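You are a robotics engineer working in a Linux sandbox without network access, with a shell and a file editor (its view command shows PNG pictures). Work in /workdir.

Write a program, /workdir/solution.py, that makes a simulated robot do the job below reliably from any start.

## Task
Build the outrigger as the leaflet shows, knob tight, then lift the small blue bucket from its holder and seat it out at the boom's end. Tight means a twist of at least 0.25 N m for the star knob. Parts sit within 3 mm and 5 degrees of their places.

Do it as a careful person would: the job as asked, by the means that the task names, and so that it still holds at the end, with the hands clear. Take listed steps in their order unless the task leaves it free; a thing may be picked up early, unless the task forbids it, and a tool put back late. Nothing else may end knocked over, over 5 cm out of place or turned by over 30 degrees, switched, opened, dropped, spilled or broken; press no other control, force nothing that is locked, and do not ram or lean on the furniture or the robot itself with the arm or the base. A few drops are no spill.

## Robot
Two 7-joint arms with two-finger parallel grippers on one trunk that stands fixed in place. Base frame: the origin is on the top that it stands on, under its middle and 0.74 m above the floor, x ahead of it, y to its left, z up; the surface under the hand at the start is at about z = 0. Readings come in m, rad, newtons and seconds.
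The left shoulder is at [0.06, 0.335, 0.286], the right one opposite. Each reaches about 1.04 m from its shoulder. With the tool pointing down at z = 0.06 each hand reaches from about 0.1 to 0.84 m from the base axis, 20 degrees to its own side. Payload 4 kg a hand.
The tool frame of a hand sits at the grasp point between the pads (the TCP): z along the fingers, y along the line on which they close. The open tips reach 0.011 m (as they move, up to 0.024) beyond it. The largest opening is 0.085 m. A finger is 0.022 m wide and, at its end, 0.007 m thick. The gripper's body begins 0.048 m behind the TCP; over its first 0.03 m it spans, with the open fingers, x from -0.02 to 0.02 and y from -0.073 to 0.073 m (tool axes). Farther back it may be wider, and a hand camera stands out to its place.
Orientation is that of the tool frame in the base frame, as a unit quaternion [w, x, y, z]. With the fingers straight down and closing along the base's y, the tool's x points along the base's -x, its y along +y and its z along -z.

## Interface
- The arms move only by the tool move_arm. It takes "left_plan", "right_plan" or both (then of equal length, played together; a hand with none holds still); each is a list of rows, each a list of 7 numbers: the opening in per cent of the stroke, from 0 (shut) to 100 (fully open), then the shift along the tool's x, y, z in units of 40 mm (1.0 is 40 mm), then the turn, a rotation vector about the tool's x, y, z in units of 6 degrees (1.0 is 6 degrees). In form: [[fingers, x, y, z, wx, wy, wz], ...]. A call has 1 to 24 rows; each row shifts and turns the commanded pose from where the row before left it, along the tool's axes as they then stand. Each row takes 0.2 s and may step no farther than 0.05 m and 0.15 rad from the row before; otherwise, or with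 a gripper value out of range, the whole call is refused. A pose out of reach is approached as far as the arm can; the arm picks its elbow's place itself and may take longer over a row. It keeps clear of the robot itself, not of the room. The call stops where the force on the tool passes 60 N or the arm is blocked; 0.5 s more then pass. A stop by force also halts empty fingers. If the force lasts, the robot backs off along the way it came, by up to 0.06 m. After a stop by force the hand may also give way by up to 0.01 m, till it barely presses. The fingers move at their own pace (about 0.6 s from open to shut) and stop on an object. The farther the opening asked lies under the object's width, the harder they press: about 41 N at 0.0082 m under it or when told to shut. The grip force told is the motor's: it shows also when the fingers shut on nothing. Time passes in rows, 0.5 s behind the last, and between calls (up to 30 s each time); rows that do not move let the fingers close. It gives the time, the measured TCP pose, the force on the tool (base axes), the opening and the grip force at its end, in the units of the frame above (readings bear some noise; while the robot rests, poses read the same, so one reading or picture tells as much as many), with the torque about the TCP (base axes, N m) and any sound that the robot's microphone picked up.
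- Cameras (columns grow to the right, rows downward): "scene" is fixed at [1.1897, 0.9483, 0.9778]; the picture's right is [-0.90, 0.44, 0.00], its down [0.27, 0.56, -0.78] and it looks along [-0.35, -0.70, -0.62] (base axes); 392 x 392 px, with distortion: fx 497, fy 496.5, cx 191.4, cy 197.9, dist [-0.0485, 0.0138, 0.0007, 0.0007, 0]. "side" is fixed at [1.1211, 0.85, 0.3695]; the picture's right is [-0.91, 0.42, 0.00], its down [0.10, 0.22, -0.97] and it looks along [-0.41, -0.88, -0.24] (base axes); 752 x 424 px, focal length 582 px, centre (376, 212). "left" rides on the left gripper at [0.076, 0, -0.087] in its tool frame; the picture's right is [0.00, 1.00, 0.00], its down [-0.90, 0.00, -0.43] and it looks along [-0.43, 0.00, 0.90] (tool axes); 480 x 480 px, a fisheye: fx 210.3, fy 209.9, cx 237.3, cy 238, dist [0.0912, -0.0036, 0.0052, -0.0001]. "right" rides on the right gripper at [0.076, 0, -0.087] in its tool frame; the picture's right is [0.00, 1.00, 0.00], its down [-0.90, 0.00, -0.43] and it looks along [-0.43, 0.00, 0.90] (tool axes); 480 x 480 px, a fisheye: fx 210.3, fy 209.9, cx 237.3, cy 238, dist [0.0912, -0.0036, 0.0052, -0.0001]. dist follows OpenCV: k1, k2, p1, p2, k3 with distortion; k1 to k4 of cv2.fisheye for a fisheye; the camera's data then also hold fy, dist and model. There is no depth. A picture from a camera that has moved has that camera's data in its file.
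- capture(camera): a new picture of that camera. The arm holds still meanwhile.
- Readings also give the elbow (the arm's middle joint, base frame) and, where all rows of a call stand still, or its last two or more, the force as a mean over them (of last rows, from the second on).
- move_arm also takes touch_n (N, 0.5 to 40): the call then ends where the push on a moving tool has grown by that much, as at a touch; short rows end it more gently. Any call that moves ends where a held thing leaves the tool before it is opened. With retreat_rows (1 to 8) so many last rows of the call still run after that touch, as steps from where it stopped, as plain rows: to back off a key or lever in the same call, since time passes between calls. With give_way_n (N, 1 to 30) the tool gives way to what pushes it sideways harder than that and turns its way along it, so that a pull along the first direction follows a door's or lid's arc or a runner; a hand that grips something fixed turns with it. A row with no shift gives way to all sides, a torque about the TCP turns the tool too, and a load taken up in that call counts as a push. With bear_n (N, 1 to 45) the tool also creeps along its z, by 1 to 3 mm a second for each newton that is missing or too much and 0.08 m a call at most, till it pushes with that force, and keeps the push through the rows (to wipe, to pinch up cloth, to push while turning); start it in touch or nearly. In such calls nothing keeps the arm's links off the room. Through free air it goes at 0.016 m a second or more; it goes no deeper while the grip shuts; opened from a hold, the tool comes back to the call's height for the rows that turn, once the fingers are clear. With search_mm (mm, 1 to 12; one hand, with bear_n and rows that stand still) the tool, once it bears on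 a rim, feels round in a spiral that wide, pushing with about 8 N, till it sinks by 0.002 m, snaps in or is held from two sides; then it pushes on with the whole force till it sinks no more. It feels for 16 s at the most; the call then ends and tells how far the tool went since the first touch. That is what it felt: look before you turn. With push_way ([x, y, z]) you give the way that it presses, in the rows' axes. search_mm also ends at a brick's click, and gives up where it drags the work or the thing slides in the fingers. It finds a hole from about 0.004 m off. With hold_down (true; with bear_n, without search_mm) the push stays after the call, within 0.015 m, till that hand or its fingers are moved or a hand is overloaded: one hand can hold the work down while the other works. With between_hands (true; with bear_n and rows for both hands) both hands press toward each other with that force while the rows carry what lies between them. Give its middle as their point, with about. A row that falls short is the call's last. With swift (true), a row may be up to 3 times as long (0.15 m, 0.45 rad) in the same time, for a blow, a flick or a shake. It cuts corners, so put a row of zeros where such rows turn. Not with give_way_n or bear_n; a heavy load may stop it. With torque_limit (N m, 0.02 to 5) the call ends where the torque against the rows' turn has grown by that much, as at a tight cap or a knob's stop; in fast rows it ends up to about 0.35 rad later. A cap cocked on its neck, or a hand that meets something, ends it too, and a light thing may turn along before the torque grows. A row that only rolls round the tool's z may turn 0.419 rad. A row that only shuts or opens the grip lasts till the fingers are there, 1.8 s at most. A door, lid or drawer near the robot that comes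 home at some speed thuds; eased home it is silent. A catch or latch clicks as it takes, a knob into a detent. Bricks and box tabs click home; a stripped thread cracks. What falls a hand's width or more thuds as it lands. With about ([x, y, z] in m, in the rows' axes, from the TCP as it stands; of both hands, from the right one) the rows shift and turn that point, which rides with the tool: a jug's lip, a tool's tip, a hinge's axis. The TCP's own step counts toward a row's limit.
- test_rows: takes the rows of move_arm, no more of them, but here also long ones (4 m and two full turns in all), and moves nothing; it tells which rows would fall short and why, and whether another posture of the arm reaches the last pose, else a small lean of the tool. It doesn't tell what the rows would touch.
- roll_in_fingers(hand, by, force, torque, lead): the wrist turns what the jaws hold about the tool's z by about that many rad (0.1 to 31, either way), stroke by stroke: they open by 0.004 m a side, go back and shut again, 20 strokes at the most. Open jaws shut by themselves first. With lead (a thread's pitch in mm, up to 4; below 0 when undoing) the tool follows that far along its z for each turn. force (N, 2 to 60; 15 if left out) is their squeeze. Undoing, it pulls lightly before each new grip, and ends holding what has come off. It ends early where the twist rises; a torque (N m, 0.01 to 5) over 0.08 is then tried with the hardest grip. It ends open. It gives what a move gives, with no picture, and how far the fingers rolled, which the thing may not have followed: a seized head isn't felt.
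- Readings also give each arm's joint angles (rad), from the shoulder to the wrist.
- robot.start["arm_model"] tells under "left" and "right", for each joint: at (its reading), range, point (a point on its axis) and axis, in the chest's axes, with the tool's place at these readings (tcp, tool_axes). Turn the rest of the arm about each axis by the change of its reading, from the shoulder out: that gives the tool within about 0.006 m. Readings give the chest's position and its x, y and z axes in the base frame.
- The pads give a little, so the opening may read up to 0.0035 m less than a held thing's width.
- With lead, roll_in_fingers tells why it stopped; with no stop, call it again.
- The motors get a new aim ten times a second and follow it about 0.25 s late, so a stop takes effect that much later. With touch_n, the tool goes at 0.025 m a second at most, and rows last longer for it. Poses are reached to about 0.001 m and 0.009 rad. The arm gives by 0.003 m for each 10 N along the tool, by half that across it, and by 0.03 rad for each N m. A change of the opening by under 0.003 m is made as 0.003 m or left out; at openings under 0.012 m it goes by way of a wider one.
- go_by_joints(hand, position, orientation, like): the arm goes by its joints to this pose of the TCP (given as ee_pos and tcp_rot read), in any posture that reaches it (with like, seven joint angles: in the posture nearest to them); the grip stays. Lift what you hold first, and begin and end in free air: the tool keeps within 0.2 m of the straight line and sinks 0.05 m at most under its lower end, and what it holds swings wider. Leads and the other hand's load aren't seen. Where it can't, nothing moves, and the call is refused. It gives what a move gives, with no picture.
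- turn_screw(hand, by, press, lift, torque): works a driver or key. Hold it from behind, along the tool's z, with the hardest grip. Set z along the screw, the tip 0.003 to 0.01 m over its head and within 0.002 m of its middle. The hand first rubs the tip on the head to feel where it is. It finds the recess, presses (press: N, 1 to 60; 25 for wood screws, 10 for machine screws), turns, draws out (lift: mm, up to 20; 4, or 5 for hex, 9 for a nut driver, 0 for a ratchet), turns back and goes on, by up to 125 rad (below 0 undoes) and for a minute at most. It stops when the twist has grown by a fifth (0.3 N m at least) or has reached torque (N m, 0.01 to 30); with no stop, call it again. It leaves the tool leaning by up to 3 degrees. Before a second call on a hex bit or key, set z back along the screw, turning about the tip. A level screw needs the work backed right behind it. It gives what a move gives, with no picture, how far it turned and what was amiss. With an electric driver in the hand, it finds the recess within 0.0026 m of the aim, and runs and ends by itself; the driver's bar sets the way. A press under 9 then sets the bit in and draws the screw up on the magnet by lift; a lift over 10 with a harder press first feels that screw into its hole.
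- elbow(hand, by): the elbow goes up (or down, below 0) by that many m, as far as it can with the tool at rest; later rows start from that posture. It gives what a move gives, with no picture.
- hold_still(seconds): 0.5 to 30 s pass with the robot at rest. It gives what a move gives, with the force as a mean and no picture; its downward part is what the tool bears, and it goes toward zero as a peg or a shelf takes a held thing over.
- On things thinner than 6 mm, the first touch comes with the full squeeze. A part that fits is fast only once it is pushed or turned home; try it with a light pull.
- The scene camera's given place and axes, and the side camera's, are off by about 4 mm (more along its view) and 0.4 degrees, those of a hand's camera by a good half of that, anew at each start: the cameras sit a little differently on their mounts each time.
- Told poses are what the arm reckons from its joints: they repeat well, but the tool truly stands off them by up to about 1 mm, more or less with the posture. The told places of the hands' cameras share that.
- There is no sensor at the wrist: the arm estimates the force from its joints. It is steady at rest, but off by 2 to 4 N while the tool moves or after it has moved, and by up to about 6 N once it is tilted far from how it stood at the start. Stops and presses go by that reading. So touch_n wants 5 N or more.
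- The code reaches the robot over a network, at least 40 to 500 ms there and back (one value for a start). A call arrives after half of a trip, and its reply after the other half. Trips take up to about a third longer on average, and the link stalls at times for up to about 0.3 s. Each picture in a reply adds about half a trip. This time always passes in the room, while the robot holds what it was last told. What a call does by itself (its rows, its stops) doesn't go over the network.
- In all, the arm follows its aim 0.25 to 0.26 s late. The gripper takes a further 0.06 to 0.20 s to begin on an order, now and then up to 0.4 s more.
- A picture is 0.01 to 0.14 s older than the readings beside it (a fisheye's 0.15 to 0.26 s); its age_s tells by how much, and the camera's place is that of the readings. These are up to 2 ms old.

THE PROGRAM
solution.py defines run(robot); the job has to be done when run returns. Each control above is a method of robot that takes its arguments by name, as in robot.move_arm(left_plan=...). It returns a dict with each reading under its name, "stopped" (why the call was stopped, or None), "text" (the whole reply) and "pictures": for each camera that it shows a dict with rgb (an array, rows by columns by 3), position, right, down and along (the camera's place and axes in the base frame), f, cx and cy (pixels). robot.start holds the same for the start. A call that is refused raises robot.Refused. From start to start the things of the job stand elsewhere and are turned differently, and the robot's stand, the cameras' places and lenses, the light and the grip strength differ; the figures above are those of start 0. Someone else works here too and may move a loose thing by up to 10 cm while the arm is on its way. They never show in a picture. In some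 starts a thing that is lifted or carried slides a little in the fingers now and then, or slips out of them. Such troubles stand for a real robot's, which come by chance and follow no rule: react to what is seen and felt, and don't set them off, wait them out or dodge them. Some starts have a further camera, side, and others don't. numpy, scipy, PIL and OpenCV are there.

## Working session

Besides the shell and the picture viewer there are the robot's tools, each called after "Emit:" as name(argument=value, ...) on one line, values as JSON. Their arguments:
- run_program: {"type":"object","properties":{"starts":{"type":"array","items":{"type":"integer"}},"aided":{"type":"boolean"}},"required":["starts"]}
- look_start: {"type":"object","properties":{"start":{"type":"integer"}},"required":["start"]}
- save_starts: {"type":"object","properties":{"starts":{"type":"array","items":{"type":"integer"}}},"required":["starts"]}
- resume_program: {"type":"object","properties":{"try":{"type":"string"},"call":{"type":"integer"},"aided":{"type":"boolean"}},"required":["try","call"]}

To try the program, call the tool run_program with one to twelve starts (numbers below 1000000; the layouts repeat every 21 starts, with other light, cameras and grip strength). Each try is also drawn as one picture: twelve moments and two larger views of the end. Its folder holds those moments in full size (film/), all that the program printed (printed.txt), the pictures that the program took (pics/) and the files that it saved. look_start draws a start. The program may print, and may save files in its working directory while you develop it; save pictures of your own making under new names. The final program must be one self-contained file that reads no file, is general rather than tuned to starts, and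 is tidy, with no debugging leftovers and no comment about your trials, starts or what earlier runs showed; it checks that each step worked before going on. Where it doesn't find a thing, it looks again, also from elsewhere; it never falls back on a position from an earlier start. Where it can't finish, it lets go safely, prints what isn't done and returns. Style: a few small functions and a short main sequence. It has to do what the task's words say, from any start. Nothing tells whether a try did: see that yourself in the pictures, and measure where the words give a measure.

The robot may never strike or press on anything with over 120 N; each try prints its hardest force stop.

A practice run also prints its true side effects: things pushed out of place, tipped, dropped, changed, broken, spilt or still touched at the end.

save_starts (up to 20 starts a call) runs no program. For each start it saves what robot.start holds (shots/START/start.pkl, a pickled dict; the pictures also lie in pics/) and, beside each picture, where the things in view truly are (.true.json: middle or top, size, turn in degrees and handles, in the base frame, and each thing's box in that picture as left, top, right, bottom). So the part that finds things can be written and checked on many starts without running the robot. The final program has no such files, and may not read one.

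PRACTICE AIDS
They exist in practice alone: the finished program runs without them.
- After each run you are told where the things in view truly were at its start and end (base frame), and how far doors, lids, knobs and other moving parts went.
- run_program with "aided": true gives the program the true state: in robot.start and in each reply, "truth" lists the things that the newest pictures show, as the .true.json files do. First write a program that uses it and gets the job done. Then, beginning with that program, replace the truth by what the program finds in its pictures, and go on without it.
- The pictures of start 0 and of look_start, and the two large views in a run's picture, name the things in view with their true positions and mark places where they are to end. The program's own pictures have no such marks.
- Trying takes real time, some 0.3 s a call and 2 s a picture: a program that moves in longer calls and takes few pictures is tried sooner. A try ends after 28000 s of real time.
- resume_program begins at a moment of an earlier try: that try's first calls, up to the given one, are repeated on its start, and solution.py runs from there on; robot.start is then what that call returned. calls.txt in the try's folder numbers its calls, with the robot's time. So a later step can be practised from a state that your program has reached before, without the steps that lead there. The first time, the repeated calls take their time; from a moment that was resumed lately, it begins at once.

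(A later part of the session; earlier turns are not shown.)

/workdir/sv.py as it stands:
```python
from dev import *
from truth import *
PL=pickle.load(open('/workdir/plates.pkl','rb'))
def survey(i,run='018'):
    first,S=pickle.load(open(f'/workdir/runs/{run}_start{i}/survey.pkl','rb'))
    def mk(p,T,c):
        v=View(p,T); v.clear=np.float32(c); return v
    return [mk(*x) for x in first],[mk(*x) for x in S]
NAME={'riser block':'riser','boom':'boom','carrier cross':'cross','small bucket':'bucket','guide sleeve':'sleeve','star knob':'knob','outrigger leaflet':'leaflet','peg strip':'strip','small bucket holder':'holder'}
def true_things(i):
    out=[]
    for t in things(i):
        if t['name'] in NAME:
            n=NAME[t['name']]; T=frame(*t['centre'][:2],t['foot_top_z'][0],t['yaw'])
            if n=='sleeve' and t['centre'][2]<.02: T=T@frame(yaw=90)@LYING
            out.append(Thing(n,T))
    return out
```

```bash
cd /workdir; cat src/h_job.py wrap.py brief.sh dev.py; cat t16.py
```

```text
# ---------------------------------------------------------------- handling parts

# Each part in the leaflet's order: what it goes on, its seat there, and how far above that it enters.
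Step = collections.namedtuple("Step", "name base seat entry")
STEPS = [Step("riser", "plate", frame(z=0.012), 0.067), Step("boom", "plate", frame(0.07, 0, 0.044), 0.035),
         Step("knob", "plate", frame(-0.045, 0, 0.0633), 0.016), Step("cross", "boom", frame(0.135, 0, 0.012), 0.013),
         *[Step("sleeve", "cross", frame(*pin), 0.034) for pin in PINS], Step("bucket", "cross", frame(z=0.014), 0.058)]


class Held:
    """A part's outline in the frame of the tool that holds it."""

    def __init__(self, shape, held):
        self.shape, self.held = shape, held

    def outline(self, eye):
        lines, tint = self.shape.outline(apply(inv(self.held), eye))
        return apply(self.held, lines.reshape(-1, 3)).reshape(-1, 2, 3), tint


def still_held(arm):
    return abs(arm.width + 0.001 - WIDTHS[arm.load.name]) < 0.004


def measure_hold(arm):
    """Sees how the load lies in the fingers, where it may have slid; gives the picture with the load masked."""
    if not still_held(arm):
        raise Trouble(f"the {arm.load.name} is not in the fingers")
    view, small = arm.look(), arm.load.name in ("sleeve", "knob")
    spread = (0.001, 0.0002, 0.002, 0.003, 0.015, 0.003) if small else (0.002, 0.0005, 0.002, 0.03, 0.04, 0.01)
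    outline = Held(arm.load.shape, arm.held)
    tool, share = fit([view], outline, arm.tool, spread)
    if share < 0.7:
        guesses = [arm.tool @ frame(x, 0, z, pitch=pitch) for x, z, pitch in itertools.product((-0.005, 0, 0.005), (0, 0.006), (-5, 0, 5))]
        tool, share = max((tool, share + 0.1), best_fit([view], outline, guesses, spread), key=lambda found: found[1])
    arm.held = inv(arm.tool) @ tool @ arm.held
    arm.load.pose = arm.tool @ arm.held
    return view.behind(arm.load.hulls())


def reach_down(arm, pose):
    """Lowers the open fingers round a part."""
    arm.slide(raised(pose, 0.025))
    arm.slide(pose, touch_n=10)
    if apart(arm.tool, pose) > 0.003:
        raise Trouble("the fingers met something on their way down")


def pick_up(bench, plan):
    """Looks at a part from close by, grips it and lifts it."""
    arm, thing = plan.arm, plan.thing
    arm.opening = 100 * open_width(thing.name) / STROKE
    bench.travel(arm, arm.above(plan.pick, 0.05))
    before = thing.pose
    if thing.refit([arm.look()]) < 0.45 or apart(before, thing.pose) > 0.012:
        raise Trouble(f"the {thing.name} is not where it was")
    reach_down(arm, thing.pose @ inv(before) @ plan.pick)
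    arm.grip(0)
    arm.load, arm.held, arm.origin = thing, inv(plan.grasp), thing.pose @ inv(before) @ plan.pick @ inv(plan.grasp)
    if not still_held(arm):
        raise Trouble(f"the fingers missed the {thing.name}")
    arm.slide(raised(arm.aim, lift_for(thing)))


def height_over(arm, seat):
    return (arm.tool @ arm.held)[2, 3] - seat[2, 3]


def lower_onto(arm, seat, entry):
    """Lowers the load, feeling round for the hole where it lands too high; tells whether it rests on its seat."""
    arm.slide(raised(seat, entry + 0.005) @ inv(arm.held))
    for searches in range(3, -1, -1):
        arm.slide(raised(arm.aim, -height_over(arm, seat) - 0.014), touch_n=8)
        if height_over(arm, seat) < 0.003 or not searches or not still_held(arm):
            return abs(height_over(arm, seat)) < 0.004 and still_held(arm)
        arm.play([arm.aim], bear_n=10, search_mm=4, push_way=(-arm.tool[2, :3]).tolist())


def let_go(arm):
    """Opens the fingers and draws them up and clear."""
    thing, arm.load = arm.load, None
    arm.grip(100 * open_width(thing.name) / STROKE)
    arm.slide(raised(arm.aim, 0.025))
    arm.slide(arm.above(arm.aim, 0.03))


def sits_on(view, thing, seat):
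    """Whether a picture shows a part on its seat; the part's pose is set to what it shows."""
    thing.pose = seat
    share = thing.refit([view], guesses=turns(18)[:3] if thing.name == "knob" else turns(1))
    return share > 0.4 and apart(thing.pose, seat) < 0.004


def carry(bench, plan, entry, base=None):
    """Takes a part to the planned place, which goes with its base, and sees it resting there."""
    arm, thing, planned = plan.arm, plan.thing, plan.place @ inv(plan.grasp)
    pick_up(bench, plan)
    measure_hold(arm)
    bench.travel(arm, arm.above(planned @ inv(arm.held), entry + 0.025))
    for _ in range(3):
        view, seat, seen = measure_hold(arm), planned, copy.copy(base)
        if base and seen.refit([view], (0.001, 0.001, 0.0003, 0.001, 0.001, 0.005)) > 0.5:
            seat = seen.pose @ inv(base.pose) @ planned
        if lower_onto(arm, seat, entry):
            let_go(arm)
            if sits_on(arm.look(), thing, seat):
                return
            break
        arm.slide(raised(arm.aim, entry + 0.015 - height_over(arm, seat)))
    raise Trouble(f"the {thing.name} did not go onto its seat")


def set_aside(bench, thing, goal):
    """Stands a part on a free spot of the table, as near to a goal as may be."""
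    earlier = itertools.takewhile(lambda step: step.name != thing.name, STEPS)
    plan = plan_move(bench.arms, thing, bench.free_spots(thing, goal, footprints(bench, earlier)), 0.01, bench.obstacles(thing))
    if plan:
        carry(bench, plan, 0.01)
    return bool(plan)


# ---------------------------------------------------------------- the job

def seat_of(bench, step):
    """Where a part belongs, by its base as that was seen or as it is to stand."""
    bases = bench.named(step.base, seated=True)
    return (bases[0].pose if bases else seat_of(bench, next(other for other in STEPS if other.name == step.base))) @ step.seat


def footprints(bench, steps):
    """The parts of these steps on their seats, drawn out down to the table."""
    def drawn_out(step):
        solids = SHAPES[step.name].solids + (0, 0, -0.1, 0, 0, 0.1, 0)
        return Thing(step.name, seat_of(bench, step), Shape(solids))
    return [drawn_out(step) for step in steps]


def plan_step(bench, step):
    """The best plan to bring one of the loose parts of a step to its seat, or None."""
    seat, count = seat_of(bench, step), SYMMETRY[step.name]
    seats = [(seat @ turn, 0) for turn in turns(count)]
    if step.name == "bucket":
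        seat[:3, :3] = bench.plate.pose[:3, :3]
        seats = [(seat @ turn, 3 * (k > 0)) for k, turn in enumerate(turns(8))]
    plans = [plan_move(bench.arms, thing, seats, step.entry, bench.obstacles(thing)) for thing in bench.named(step.name, False)]
    return min(filter(None, plans), key=lambda plan: plan.cost, default=None)


def fit_part(bench, step):
    """Clears a part's seat, then brings the part there, by way of the table if no one grasp will do."""
    for _ in range(8):
        parts, seat = bench.named(step.name, seated=False), seat_of(bench, step)
        if not parts:
            raise Trouble(f"no {step.name} was found")
        loose = [thing for thing in bench.things if thing.name in list(WIDTHS)[:-1] and not thing.seated and thing not in parts]
        room = Obstacles(footprints(bench, [step]))
        blockers = [thing for thing in loose if room.distances(np.vstack(thing.hulls())).min() < 0.02]
        plan = not blockers and plan_step(bench, step)
        if plan:
            carry(bench, plan, step.entry, bench.named(step.base)[0])
            plan.thing.seated = True
            return plan.thing
        neighbours = sorted(loose + parts[1:], key=lambda thing: apart(thing.pose, parts[0].pose))
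        if not any(set_aside(bench, thing, seat if thing in parts else thing.pose) for thing in blockers or parts + neighbours[:2]):
            break
    raise Trouble(f"there is no way to bring the {step.name} to its seat")


def twist_up(arm, by, torque):
    """Rolls the knob on in the fingers; tells whether its twist rose to the torque."""
    arm.read(arm.robot.roll_in_fingers(hand=arm.side, by=by, force=15, torque=torque, lead=1.25))
    return "rose to the torque" in arm.stopped


def tighten(bench, knob):
    """Turns the knob down its stud till it bears, then gives it a last, harder turn."""
    poses = [knob.pose @ turn @ grasp_at(frame(z=0.003), WIDTHS["knob"]) for turn in turns(24)]
    arm, pose = min(itertools.product(bench.arms, poses), key=lambda option: option[0].strain(option[1]))
    arm.opening = 100 * open_width("knob") / STROKE
    bench.travel(arm, arm.above(pose, 0.05))
    reach_down(arm, pose)
    tight = any(twist_up(arm, by, 0.3) and (twist_up(arm, 1, 0.5) or twist_up(arm, 1, 0.35)) for by in (15, 15, 15, 8))
    arm.slide(raised(arm.aim, 0.06))
    if not tight:
        raise Trouble("the knob did not come tight")
    knob.pose = raised(knob.pose, -0.0073)


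def free_hands(bench):
    """Sets a part that is still held back where it came from, and raises the open hands."""
    for arm in bench.arms:
        if arm.load and still_held(arm):
            with contextlib.suppress(Trouble):
                bench.travel(arm, arm.above(arm.origin @ inv(arm.held), lift_for(arm.load)))
                arm.slide(raised(arm.origin, 0.02) @ inv(arm.held), touch_n=8)
            with contextlib.suppress(Trouble):
                arm.slide(raised(arm.aim, -apply(arm.tool @ arm.held, arm.load.shape.skin)[:, 2].min() - 0.005), touch_n=8)
        with contextlib.suppress(Trouble):
            if arm.load:
                let_go(arm)
            if arm.tool[2, 3] < 0.2:
                arm.slide(arm.above(arm.aim, 0.2 - arm.tool[2, 3]))


def persist(bench, action, *details):
    """Does a step; after a mishap it frees the hands, looks over the table anew and tries again."""
    for attempts in range(5, -1, -1):
        try:
            return action(bench, *details)
        except Trouble as trouble:
            if not attempts:
                raise
            print(f"Looking again: {trouble}.")
            free_hands(bench)
            bench.survey()


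def run(robot):
    bench, to_do = Bench(robot), list(STEPS)
    try:
        bench.find_plate()
        bench.survey()
        while to_do:
            part = persist(bench, fit_part, to_do[0])
            if part.name == "knob":
                persist(bench, tighten, part)
            to_do.pop(0)
        print("The outrigger is built, the knob is tight and the bucket is seated.")
    except (Trouble, robot.Refused) as trouble:
        print(f"Stopped: {trouble}. Not done: {', '.join(step.name for step in to_do)}.")
    free_hands(bench)
# development wrapper: logs calls and fits
import dev, os, time, pickle, traceback, numpy as np
from dev import *
N=[0]; B=[None]; T0=time.time()
def log(*a):
    with open('log.txt','a') as f: print(*a,file=f)
def rel(T):
    b=B[0]
    return P(inv(b.plate.pose)@T).round(1) if b is not None and hasattr(b,'plate') else P(T).round(1)
class Spy:
    def __init__(s,r): s.r=r; s.start=r.start; s.Refused=r.Refused; s.last=r.start
    def __getattr__(s,k):
        f=getattr(s.r,k)
        def g(**kw):
            N[0]+=1; rep=f(**kw); s.last=rep if 't' in rep else s.last
            side=kw.get('hand') or kw.get('camera') or ('left' if 'left_plan' in kw else 'right')
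            short={a:(len(v) if a.endswith('plan') else np.round(v,2).tolist() if isinstance(v,(list,float)) else v) for a,v in kw.items()}
            if side in('left','right') and side+'_ee_pos' in rep and k!='capture':
                log(f"  #{N[0]} t{rep['t']:.0f} {k} {short} p{np.array(rep[side+'_ee_pos'])*1000} F{np.array(rep[side+'_force'])} w{rep[side+'_gripper_width']*1000:.1f}",(rep['stopped'] or '').replace('the force on the tool changed by as much as was asked','TOUCH').split('; the commanded')[0],[l for l in rep['text'].split('\n') if not l.startswith(('left_','right_','chest','t:','stopped','left joints','right joints'))] or '')
            if 'truth' in rep and rep['truth']: s.truth=rep['truth']
            return rep
        return g
def trace(owner,name,fmt):
    f=getattr(owner,name)
    def g(*a,**k):
        t=time.time()
        try: r=f(*a,**k)
        except Trouble as e:
            log(f'{name} TROUBLE {e}'); raise
        try: s=fmt(r,*a,**k)
        except Exception as e: s='fmt '+repr(e)
        if s: log(name,s,f'[{time.time()-t:.1f}s]')
        return r
    setattr(owner,name,g)
_init=Bench.__init__
def init(s,r): B[0]=s; _init(s,r)
Bench.__init__=init
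K=[0]; QUIET=[False]
_refit=Thing.refit
def refit(s,views,*a,**k):
    before=s.pose; share=_refit(s,views,*a,**k)
    if len(views)==1:
        K[0]+=1; log(f'refit[{K[0]}] {s.name} share {share:.2f} moved {mm(difference(before,s.pose)).round(1)} at {rel(s.pose)}')
        cv2.imwrite(f'fit{K[0]:02d}_{s.name}.jpg',draw(views[0],[(s.shape,s.pose)],2))
        pickle.dump((views[0].picture,views[0].pose,views[0].clear>0,s.name,before,s.pose),open(f'fit{K[0]:02d}.pkl','wb'))
    return share
Thing.refit=refit
_mh=dev.measure_hold
def mh(arm,*a,**k):
    before=arm.held; v=_mh(arm,*a,**k); K[0]+=1
    log(f'hold[{K[0]}] {arm.load.name} moved {mm(difference(before,arm.held)).round(1)} w {arm.width*1000:.1f}')
    cv2.imwrite(f'fit{K[0]:02d}_hold_{arm.load.name}.jpg',draw(v,[(arm.load.shape,arm.load.pose)],2))
    pickle.dump((v.picture,v.pose,arm.tool,arm.width,arm.load.name,before,arm.held),open(f'hold{K[0]:02d}.pkl','wb'))
    return v
dev.measure_hold=mh
trace(Bench,'find_plate',lambda r,b:str(P(b.plate.pose)))
trace(Bench,'survey',lambda r,b,*a:f'{len(b.views)} views; plate {P(b.plate.pose)}; '+'; '.join(f'{t.name}{"*"*t.seated} {rel(t.pose)[[0,1,2,5]].round().astype(int).tolist()}{"L"*int(t.lies())}' for t in b.things))
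def planfmt(p,*a,**k):
    return 'none' if not p else f'{p.thing.name} {p.arm.side} cost {p.cost:.1f} pick {p.arm.posture(p.pick)} place {p.arm.posture(p.place)}'
trace(dev,'plan_step',planfmt)
trace(dev,'set_aside',lambda r,b,t,*a:f'{t.name} {r}')
trace(dev,'fit_part',lambda r,b,s:f'=== {s.name} DONE {rel(r.pose)}')
trace(dev,'tighten',lambda r,*a:'=== DONE')
def go(robot,fn=None):
    spy=Spy(robot)
    try: (fn or dev.run)(spy)
    except Exception: log(traceback.format_exc()); print(traceback.format_exc()[-600:])
    log(f'END calls {N[0]} t {spy.last["t"]:.0f} wall {time.time()-T0:.0f}')
#!/bin/bash
# brief.sh RUN : one block per start
for d in $(ls -d runs/$1_start* | sort -V); do echo "== $d: $(grep -c search_mm $d/log.txt) searches; $(tail -1 $d/log.txt)"; grep -E "TROUBLE|set_aside|Error" $d/log.txt | cut -c1-160; done
import pickle, sys, time, glob, os, collections
for f in sorted(glob.glob('/workdir/src/[a-z]_*.py')): exec(compile(open(f).read(), f, 'exec'))
np.set_printoptions(precision=2,suppress=True,linewidth=200)
sys.path.insert(0,'/workdir')
from mont import mont
def draw(view, items, scale=3, crop=None, gamma=0.8):
    im=(255*(view.picture['rgb'][...,::-1]/255.)**gamma).astype(np.uint8)
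    im=im.copy(); edge=cv2.morphologyEx((view.clear>0).astype(np.uint8),cv2.MORPH_GRADIENT,np.ones((2,2)))>0
    im[edge]=(im[edge]*0.5+[100,0,100]).astype(np.uint8)
    im=cv2.resize(im,None,fx=scale,fy=scale,interpolation=cv2.INTER_CUBIC)
    for shape,pose in items:
        if isinstance(shape,str): shape=SHAPES[shape]
        pts=shape.outline(apply(inv(pose),view.pose[:3,3]))[0].mean(1) if shape.edges else shape.skin
        for p in view.pixels(apply(pose,pts)):
            cv2.circle(im,tuple(np.round(((p+.5)*scale-.5)*8).clip(-1e5,1e5).astype(int).tolist()),8 if scale>1 else 2,(0,255,0),-1,cv2.LINE_AA,3)
    if crop: im=im[crop[1]*scale:crop[3]*scale,crop[0]*scale:crop[2]*scale]
    return im
def mm(d): return np.r_[d[:3]*1000,np.degrees(d[3:])]
def P(T): return mm(difference(np.eye(4),T))
def load(f):
    d=pickle.load(open(f,'rb')); v=View(d['pic'],d['tool']@d['mount']).behind([apply(d['tool'],p) for p in gripper_pieces(d['width'])]); v.d=d; return v
# plans on true layouts, no robot
from sv import *
class R: pass
def bench_for(i):
    r=R(); r.start=start(i); 
    import dev; dev.camera_mount=lambda p: CAMERA_MOUNT
    b=Bench(r); b.plate=Thing('plate',PL[i%21]); b.plate.seated=True
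    b.things=[b.plate]+true_things(i)
    if not b.named('holder'): b.things.append(Thing('holder',raised(b.named('bucket')[0].pose,-.014)))
    b.fixtures.append(Thing("limit", b.plate.pose, Shape([block(-0.6, 0, 0.3, 3, 0, 1.2)])))
    return b
import dev
def fake_carry(bench,plan,entry,base=None):
    a=plan.arm; g=plan.grasp; tilt=np.degrees(np.arccos(min(1,-plan.pick[2,2]))); sp=[length(a.links(p)[2]-a.shoulder) for p in(plan.pick,plan.place)]
    s=f"{plan.thing.name[:4]}{'' if base else '>TABLE'}:{a.side[0]} c{plan.cost:.1f} t{tilt:.0f}"+(f" r{abs(np.degrees(np.arcsin(plan.pick[2,1]))):.0f}" if abs(plan.pick[2,1])>.01 and plan.thing.name!='bucket' else '')
    def go(T):
        p=route(a,T,bench.obstacles(a.load)); a.aim=a.tool=T; a.joints=[0]*6+[a.winding*np.radians(a.posture(T)[3])]; return max(q[2,3] for q in p)
    try:
        a.opening=100*open_width(plan.thing.name)/STROKE; a.width=open_width(plan.thing.name)
        go(a.above(plan.pick,.05)); a.aim=raised(plan.pick,lift_for(plan.thing)); a.load=plan.thing; a.held=inv(g); a.opening=0; a.width=WIDTHS[plan.thing.name]
        s+=f" h{go(a.above(plan.place,entry+.025)):.2f}"; a.aim=a.above(plan.place,.055)
    except Trouble as e: s+=' NOROUTE'
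    a.load=None
    plan.thing.pose=plan.place@inv(g); out.append(s)
EV=dev.evidence; dev.carry=fake_carry; dev.evidence=lambda v,p,c: EV(v,p,c) if v else np.ones(len(p))
if __name__=='__main__':
  for i in map(int,sys.argv[1:]):
    t0=time.time(); b=bench_for(i); out=[]
    try:
        for st in STEPS: fit_part(b,st)
    except Trouble as e: out.append('FAIL '+str(e))
    print(i,' | '.join(out),f'({time.time()-t0:.0f}s)',flush=True)
```

View /workdir/start0/pics/000_side.png

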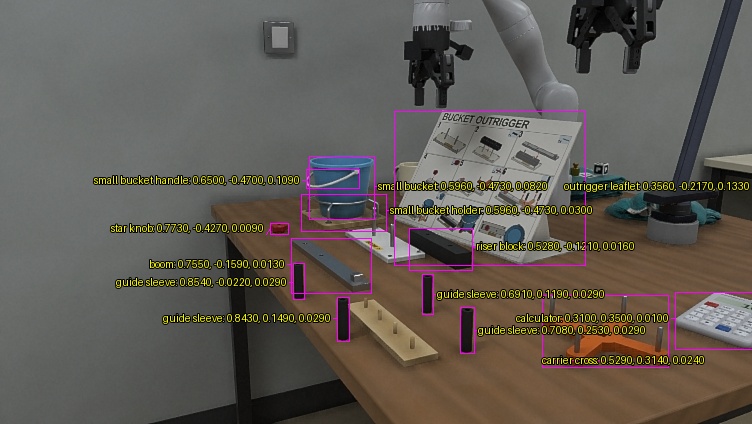

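```bash
cd /workdir; ls; ls runs | tail -30; cat sv.py truth.py; cat mont.py; ls runs/025_start8 | head -100
```

```text
__pycache__
brief.sh
cam.py
dev.py
fitlib.py
grip0.npy
grip1.npy
grip2.npy
gripX.npy
gripX2.npy
he0_right.npy
ls_truth.py
mont.py
mounts.pkl
old
pics
plates.pkl
runs
shots
solution.py
src
start0
sv.py
t1.py
t10.py
t11.py
t12.py
t13.py
t14.py
t15.py
t16.py
t17.py
t18.py
t2.py
t3.py
t4.py
t5.py
t6.py
t7.py
t8.py
t9.py
truth.py
v
wrap.py
xarm.py
xlib.py
014_start0
015_start6
016_start0
016_start6
017_start0
017_start10
017_start5
018_start0
018_start1
018_start10
018_start2
018_start3
018_start4
018_start5
018_start6
018_start7
018_start8
018_start9
019_start0
020_start0
021_start0
022_start0
023_start0
024_start0
025_start1
025_start3
025_start4
025_start5
025_start7
025_start8
from dev import *
from truth import *
PL=pickle.load(open('/workdir/plates.pkl','rb'))
def survey(i,run='018'):
    first,S=pickle.load(open(f'/workdir/runs/{run}_start{i}/survey.pkl','rb'))
    def mk(p,T,c):
        v=View(p,T); v.clear=np.float32(c); return v
    return [mk(*x) for x in first],[mk(*x) for x in S]
NAME={'riser block':'riser','boom':'boom','carrier cross':'cross','small bucket':'bucket','guide sleeve':'sleeve','star knob':'knob','outrigger leaflet':'leaflet','peg strip':'strip','small bucket holder':'holder'}
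def true_things(i):
    out=[]
    for t in things(i):
        if t['name'] in NAME:
            n=NAME[t['name']]; T=frame(*t['centre'][:2],t['foot_top_z'][0],t['yaw'])
            if n=='sleeve' and t['centre'][2]<.02: T=T@frame(yaw=90)@LYING
            out.append(Thing(n,T))
    return out
import json, glob, pickle, numpy as np
def things(i):
    out={}
    for f in glob.glob(f'shots/{i}/pics/*.true.json'):
        for t in json.load(open(f))['things']:
            out[(t['name'],tuple(t['centre']))]=t
    return list(out.values())
def start(i): return pickle.load(open(f'shots/{i}/start.pkl','rb'))
import sys, cv2, numpy as np
def mont(files, cols, out, scale=1.0, labels=None):
    ims=[cv2.imread(f) if isinstance(f,str) else f for f in files]
    h=max(i.shape[0] for i in ims); w=max(i.shape[1] for i in ims)
    rows=(len(ims)+cols-1)//cols
    M=np.zeros((rows*h,cols*w,3),np.uint8)
    for k,i in enumerate(ims):
        i=i.copy()
        if i.ndim==2: i=cv2.cvtColor(i,cv2.COLOR_GRAY2BGR)
        if labels: cv2.putText(i,str(labels[k]),(5,18),0,0.6,(0,255,255),2)
        M[k//cols*h:k//cols*h+i.shape[0],k%cols*w:k%cols*w+i.shape[1]]=i
    if scale!=1: M=cv2.resize(M,None,fx=scale,fy=scale,interpolation=cv2.INTER_CUBIC if scale>1 else cv2.INTER_AREA)
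    cv2.imwrite(out,M)
calls.txt
film
film.png
fit01.pkl
fit01_sleeve.jpg
fit02_hold_sleeve.jpg
fit03_hold_sleeve.jpg
fit04.pkl
fit04_sleeve.jpg
fit05.pkl
fit05_riser.jpg
fit06_hold_riser.jpg
fit07_hold_riser.jpg
fit08.pkl
fit08_plate.jpg
fit09.pkl
fit09_riser.jpg
fit10.pkl
fit10_boom.jpg
fit11_hold_boom.jpg
fit12_hold_boom.jpg
fit13.pkl
fit13_plate.jpg
fit14.pkl
fit14_boom.jpg
fit15.pkl
fit15_knob.jpg
fit16_hold_knob.jpg
fit17_hold_knob.jpg
fit18.pkl
fit18_plate.jpg
fit19.pkl
fit19_knob.jpg
fit20.pkl
fit20_cross.jpg
fit21_hold_cross.jpg
fit22_hold_cross.jpg
fit23.pkl
fit23_boom.jpg
fit24.pkl
fit24_cross.jpg
fit25.pkl
fit25_sleeve.jpg
fit26_hold_sleeve.jpg
fit27_hold_sleeve.jpg
fit28.pkl
fit28_cross.jpg
fit29.pkl
fit29_sleeve.jpg
fit30.pkl
fit30_sleeve.jpg
fit31_hold_sleeve.jpg
fit32_hold_sleeve.jpg
fit33.pkl
fit33_cross.jpg
fit34.pkl
fit34_sleeve.jpg
fit35.pkl
fit35_sleeve.jpg
fit36_hold_sleeve.jpg
fit37.pkl
fit37_sleeve.jpg
fit38_hold_sleeve.jpg
fit39_hold_sleeve.jpg
fit40.pkl
fit40_cross.jpg
fit41_hold_sleeve.jpg
fit42.pkl
fit42_cross.jpg
fit43_hold_sleeve.jpg
fit44.pkl
fit44_cross.jpg
fit45.pkl
fit45_sleeve.jpg
fit46_hold_sleeve.jpg
fit47_hold_sleeve.jpg
fit48.pkl
fit48_cross.jpg
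fit49_hold_sleeve.jpg
fit50.pkl
fit50_cross.jpg
fit51_hold_sleeve.jpg
fit52.pkl
fit52_cross.jpg
fit53.pkl
fit53_sleeve.jpg
fit54_hold_sleeve.jpg
fit55_hold_sleeve.jpg
fit56.pkl
fit56_cross.jpg
fit57_hold_sleeve.jpg
fit58.pkl
fit58_cross.jpg
fit59_hold_sleeve.jpg
fit60.pkl
fit60_cross.jpg
fit61.pkl
fit61_sleeve.jpg
fit62_hold_sleeve.jpg
fit63_hold_sleeve.jpg
```

```bash
cd /workdir; grep -n "=== cross" runs/025_start8/log.txt; awk '/=== cross/{f=1} f' runs/025_start8/log.txt | cut -c1-220 | head -90
```

```text
109:fit_part === cross DONE [205.1  -0.8  55.8  -0.   -0.   90. ] [34.7s]
fit_part === cross DONE [205.1  -0.8  55.8  -0.   -0.   90. ] [34.7s]
plan_step sleeve right cost 0.0 pick [ 0.96  0.58  0.06 -0.71 -0.01 -0.  ] place [-22.36   0.33   0.13  -2.55   0.05  -0.05] [1.1s]
  #99 t434 move_arm {'right_plan': 17} p[ 643.5 -319.4  113.1] F[ 1.4 -2.2  0.8] w33.6  
refit[25] sleeve share 1.00 moved [ 0.5  0.1 -0.1 -0.   0.   0.1] at [497.9 -27.2   0.8   0.   -0.1 -44.7]
  #101 t437 move_arm {'right_plan': 7} p[ 643.9 -319.8   87.6] F[-0.2 -2.3  0.4] w33.6  
  #102 t439 move_arm {'right_plan': 7, 'touch_n': 10} p[ 644.5 -320.8   62.2] F[-1.  -2.2  0.8] w33.6  
  #103 t442 move_arm {'right_plan': 4} p[ 644.5 -320.8   62.2] F[-1.1 -2.3  0.8] w16.1  
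  #104 t444 move_arm {'right_plan': 7} p[ 644.7 -320.8   81.8] F[ 1.4 -2.4  0.3] w16.1  
hold[26] sleeve moved [-0.3  0.2  0.3  0.2  0.3 -0. ] w 16.1
  #106 t450 move_arm {'right_plan': 22} p[ 366.  -455.1  191.3] F[ 1.6 -0.7 -1.4] w16.1  
hold[27] sleeve moved [-0.1  0.  -0.  -0.   0.1 -0. ] w 16.1
refit[28] cross share 0.94 moved [ 0.3  0.8 -0.1  0.   0.  -0.1] at [204.3  -0.5  55.7  -0.   -0.   90. ]
  #108 t453 move_arm {'right_plan': 7} p[ 365.6 -456.6  170.7] F[ 1.3 -0.3 -0.2] w16.1  
  #109 t456 move_arm {'right_plan': 9, 'touch_n': 8} p[ 364.8 -456.1  129.8] F[-0.4  0.4  2.6] w16.1 stopped in row 5 (right hand): TOUCH 
  #110 t458 move_arm {'right_plan': 4} p[ 365.3 -456.6  130. ] F[ 0.9 -0.8  0.7] w34.1  
  #111 t461 move_arm {'right_plan': 7} p[ 365.4 -456.8  154.9] F[0.2 0.2 1.1] w34.1  
  #112 t464 move_arm {'right_plan': 8} p[ 365.5 -456.8  184.7] F[ 0.9 -1.8  0.7] w34.1  
refit[29] sleeve share 0.98 moved [ 0.5 -0.2 -0.1  0.  -0.  -0.1] at [204.3  73.1  69.7   0.   -0.  -70.2]
fit_part === sleeve DONE [204.3  73.1  69.7   0.   -0.  -70.2] [33.4s]
plan_step sleeve right cost 0.0 pick [-51.15   0.49   0.06   1.5    0.01  -0.  ] place [-36.99   0.38   0.13   2.08   0.04  -0.06] [0.8s]
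  #114 t469 move_arm {'right_plan': 13} p[ 364.  -709.2  112.5] F[ 0.2 -2.6  0. ] w34.1  
refit[30] sleeve share 1.00 moved [ 0.   0.2 -0.1  0.   0.  -1.3] at [  26.  -103.3   -0.1    0.    -0.1  -46. ]
  #116 t472 move_arm {'right_plan': 7} p[ 364.8 -707.1   87. ] F[ 0.6 -1.  -0.9] w34.1  
  #117 t474 move_arm {'right_plan': 7, 'touch_n': 10} p[ 364.7 -707.3   61.9] F[ 0.9 -1.1 -0.6] w34.1  
  #118 t477 move_arm {'right_plan': 4} p[ 364.8 -707.4   61.9] F[ 0.9 -1.  -0.5] w16.1  
  #119 t479 move_arm {'right_plan': 7} p[ 364.3 -707.3   82.3] F[ 1.5 -0.6  1. ] w16.1  
hold[31] sleeve moved [-0.   0.   0.1 -0.   0.1  0. ] w 16.1
  #121 t484 move_arm {'right_plan': 14} p[ 366.5 -560.7  190.8] F[ 2.2 -1.  -0.6] w16.1  
hold[32] sleeve moved [ 0.1  0.   0.2 -0.   0.   0. ] w 16.1
refit[33] cross share 0.77 moved [ 0.4  0.3 -0.1 -0.  -0.   0.1] at [204.8  -0.4  55.6  -0.   -0.   90.2]
  #123 t487 move_arm {'right_plan': 7} p[ 365.6 -561.   169.8] F[ 1.1 -1.5  0.9] w16.1  
  #124 t490 move_arm {'right_plan': 9, 'touch_n': 8} p[ 366.3 -561.6  131.6] F[ 0.5 -0.9  1.1] w16.1 stopped in row 5 (right hand): TOUCH 
  #125 t492 move_arm {'right_plan': 4} p[ 366.2 -560.7  131.6] F[ 0.6 -1.3  0.3] w34.1  
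  #126 t494 move_arm {'right_plan': 7} p[ 365.4 -561.3  156.4] F[-0.1 -1.2  0.6] w34.1  
  #127 t497 move_arm {'right_plan': 8} p[ 366.2 -560.8  186.4] F[ 1.3 -1.6  0. ] w34.1  
refit[34] sleeve share 1.00 moved [ 0.5 -0.3  0.  -0.  -0.   0.4] at [130.4  -1.2  69.6   0.   -0.  -79.4]
fit_part === sleeve DONE [130.4  -1.2  69.6   0.   -0.  -79.4] [30.1s]
plan_step sleeve right cost 0.3 pick [ -5.76   0.64   0.06  -5.77 -10.01   0.  ] place [-29.88   0.42   0.13   4.98  -9.95  -0.05] [0.4s]
  #129 t503 move_arm {'right_plan': 18} p[ 749.5 -404.2  114.5] F[ 0.6 -0.7  0.5] w34.1  
refit[35] sleeve share 1.00 moved [ 1.   0.2 -0.   0.  -0.   0.2] at [ 515.  -164.9    1.1    0.    -0.1  -46.4]
  #131 t506 move_arm {'right_plan': 7} p[ 751.7 -405.1   89.2] F[ 0.  -1.1  0.6] w34.1  
  #132 t508 move_arm {'right_plan': 7, 'touch_n': 10} p[ 751.8 -405.7   64.4] F[0.  0.  1.1] w34.1  
  #133 t511 move_arm {'right_plan': 4} p[ 751.8 -405.7   64.4] F[ 0.1 -0.1  1.2] w15.1  
  #134 t513 move_arm {'right_plan': 7} p[ 751.9 -405.3   84.2] F[ 1.3 -0.7  1. ] w15.1  
hold[36] sleeve moved [-0.4  0.3 -0.   0.2  0.4  0. ] w 15.1
  #136 t516 move_arm {'right_plan': 20} p[ 672.5 -473.3  135.3] F[-0.1 -0.5  0.9] w0.0 stopped in row 7 (right hand): the held thing left the tool 
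fit_part TROUBLE stopped in row 7 (right hand): the held thing left the tool; the commanded pose is now the measured one
  #137 t518 move_arm {'right_plan': 4} p[ 672.5 -473.4  135.1] F[ 0.1 -0.5  0.6] w34.1  
  #138 t521 move_arm {'right_plan': 7} p[ 672.6 -472.9  160.3] F[ 1.3 -2.2 -0.2] w34.1  
  #139 t524 move_arm {'right_plan': 8} p[ 672.1 -473.5  190.8] F[ 1.3 -0.9  1.8] w34.1  
  #140 t526 move_arm {'right_plan': 6} p[ 672.1 -473.3  199.5] F[ 0.6 -0.6  1.2] w34.1  
  #141 t530 move_arm {'right_plan': 14} p[ 457.8 -718.7  320.3] F[ 1.2 -1.2  0.6] w34.1  
  #142 t535 move_arm {'right_plan': 13} p[ 159.1 -795.5  319.7] F[1.3 0.1 0.5] w34.1  
  #144 t539 move_arm {'right_plan': 12} p[ 327.4 -643.7  320.8] F[ 1.5 -2.2  0.3] w34.1  
  #146 t543 move_arm {'right_plan': 12} p[ 448.3 -472.4  318.9] F[ 0.5 -1.2  0. ] w34.1  
  #148 t547 move_arm {'right_plan': 11} p[ 542.8 -315.8  320. ] F[ 0.6 -2.  -1.2] w34.1  
  #150 t553 move_arm {'right_plan': 19} p[ 210.5 -589.4  341.2] F[ 0.2 -1.2 -0.4] w34.1  
  #151 t556 move_arm {'left_plan': 13} p[399.7 -63.6 325.4] F[-0.5  0.7 -0.9] w85.2  
  #152 t560 move_arm {'left_plan': 12} p[ 232.8 -279.8  321.3] F[0.4 0.6 0.5] w85.2  
survey 5 views; plate [ 273.05 -653.3    -0.06   -0.02    0.1    45.04]; plate* [0, 0, 0, 0]; cross* [205, -1, 56, 90]; knob* [-46, 0, 56, -82]; boom* [70, -1, 44, 0]; riser* [0, 0, 12, 180]; sleeve* [130, -1, 70, -79]; 
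plan_step sleeve right cost 0.0 pick [-9.95  0.66  0.07 -0.73 -0.01 -0.  ] place [-29.29   0.47   0.13   4.37   0.05  -0.05] [0.4s]
  #154 t567 move_arm {'left_plan': 13} p[435.4  70.5 331. ] F[ 1.  -0.2 -0.1] w85.2  
  #155 t571 move_arm {'left_plan': 12} p[360.8 329.4 339.3] F[ 1.4 -1.   0.2] w85.2  
  #156 t576 move_arm {'right_plan': 23} p[ 712.6 -443.5  120.8] F[ 0.4 -2.   2.3] w34.1  
refit[37] sleeve share 1.00 moved [ 1.1 -0.6 -0.1 -0.   0.   0.1] at [ 459.2 -165.5   10.9    0.    -0.1  -45.6]
  #158 t579 move_arm {'right_plan': 7} p[ 714.4 -445.6   97.8] F[ 1.7 -2.5  1. ] w34.1  
  #159 t582 move_arm {'right_plan': 7, 'touch_n': 10} p[ 714.5 -445.2   72.4] F[ 0.4 -2.   1.4] w34.1  
  #160 t584 move_arm {'right_plan': 4} p[ 714.5 -445.2   72.4] F[ 0.4 -2.1  1.4] w15.1  
  #161 t587 move_arm {'right_plan': 10} p[ 714.9 -445.1  132.1] F[ 1.4 -2.1 -0.1] w15.1  
hold[38] sleeve moved [ 0.3 -0.  -0.2 -0.1 -0.2  0. ] w 15.1
  #163 t592 move_arm {'right_plan': 17} p[ 471.6 -561.2  190.8] F[ 2.2 -1.6 -1.3] w15.1  
hold[39] sleeve moved [ 0.1  0.   0.1 -0.  -0.   0. ] w 15.1
refit[40] cross share 1.00 moved [ 0.4  0.5 -0.   0.   0.  -0.1] at [204.5  -0.4  55.7  -0.   -0.   90. ]
  #165 t596 move_arm {'right_plan': 7} p[ 470.3 -561.5  170.8] F[ 1.2 -2.   0.1] w15.1  
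  #166 t599 move_arm {'right_plan': 9, 'touch_n': 8} p[ 472.  -563.   127.7] F[ 2.4 -2.7  1.4] w15.1 stopped in row 7 (right hand): TOUCH 
  #167 t602 move_arm {'right_plan': 9} p[ 471.3 -563.   180.8] F[ 1.  -1.8 -0.8] w15.1  
hold[41] sleeve moved [-2.2  0.2  0.4  0.2  1.9  0. ] w 15.1
refit[42] cross share 0.09 moved [-0.   5.1  0.  -0.   0.  -0.3] at [200.   -0.8  55.8  -0.   -0.   89.7]
  #169 t604 move_arm {'right_plan': 6} p[ 471.8 -560.8  170.8] F[ 0.  -0.4 -1.2] w15.1  
  #170 t607 move_arm {'right_plan': 9, 'touch_n': 8} p[ 472.5 -561.2  139.7] F[ 0.8 -1.5  0.8] w15.1 stopped in row 5 (right hand): TOUCH 
  #171 t617 move_arm {'right_plan': 4, 'bear_n': 10, 'search_mm': 4, 'push_way': [-0.02, 0.0, 1.0]} p[ 484.9 -569.8   88. ] F[ 4.4 -4.3  3.1] w15.1  ['the right tool went since the first touch: [0.012, -0.0081, -0.0479]'
  #172 t620 move_arm {'right_plan': 8, 'touch_n': 8} p[ 484.1 -569.3  115.5] F[ 1.1 -2.1 -0.4] w15.1  
  #173 t623 move_arm {'right_plan': 10} p[ 484.1 -568.3  179.3] F[ 2.1 -2.2  0.5] w15.1  
hold[43] sleeve moved [11.  -0.1  0.4 -0.1 -5.3  0. ] w 15.1
refit[44] cross share 0.04 moved [ 0.4  2.3  0.  -0.   0.  -0.1] at [202.8  -0.5  55.8  -0.   -0.   90. ]
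  #175 t626 move_arm {'right_plan': 7} p[ 466.2 -559.6  171.3] F[ 0.5 -1.3  1.1] w15.1  
  #176 t630 move_arm {'right_plan': 9, 'touch_n': 8} p[ 466.7 -559.5  117.6] F[ 0.3 -1.3 -0.1] w15.1  
  #177 t633 move_arm {'right_plan': 10} p[ 466.9 -559.3  180.8] F[ 1.6 -0.7  0. ] w15.1  
fit_part TROUBLE the sleeve did not go onto its seat
  #178 t637 move_arm {'right_plan': 17} p[ 708.9 -443.9  133.4] F[ 2.5 -1.7  1.2] w15.1  
```

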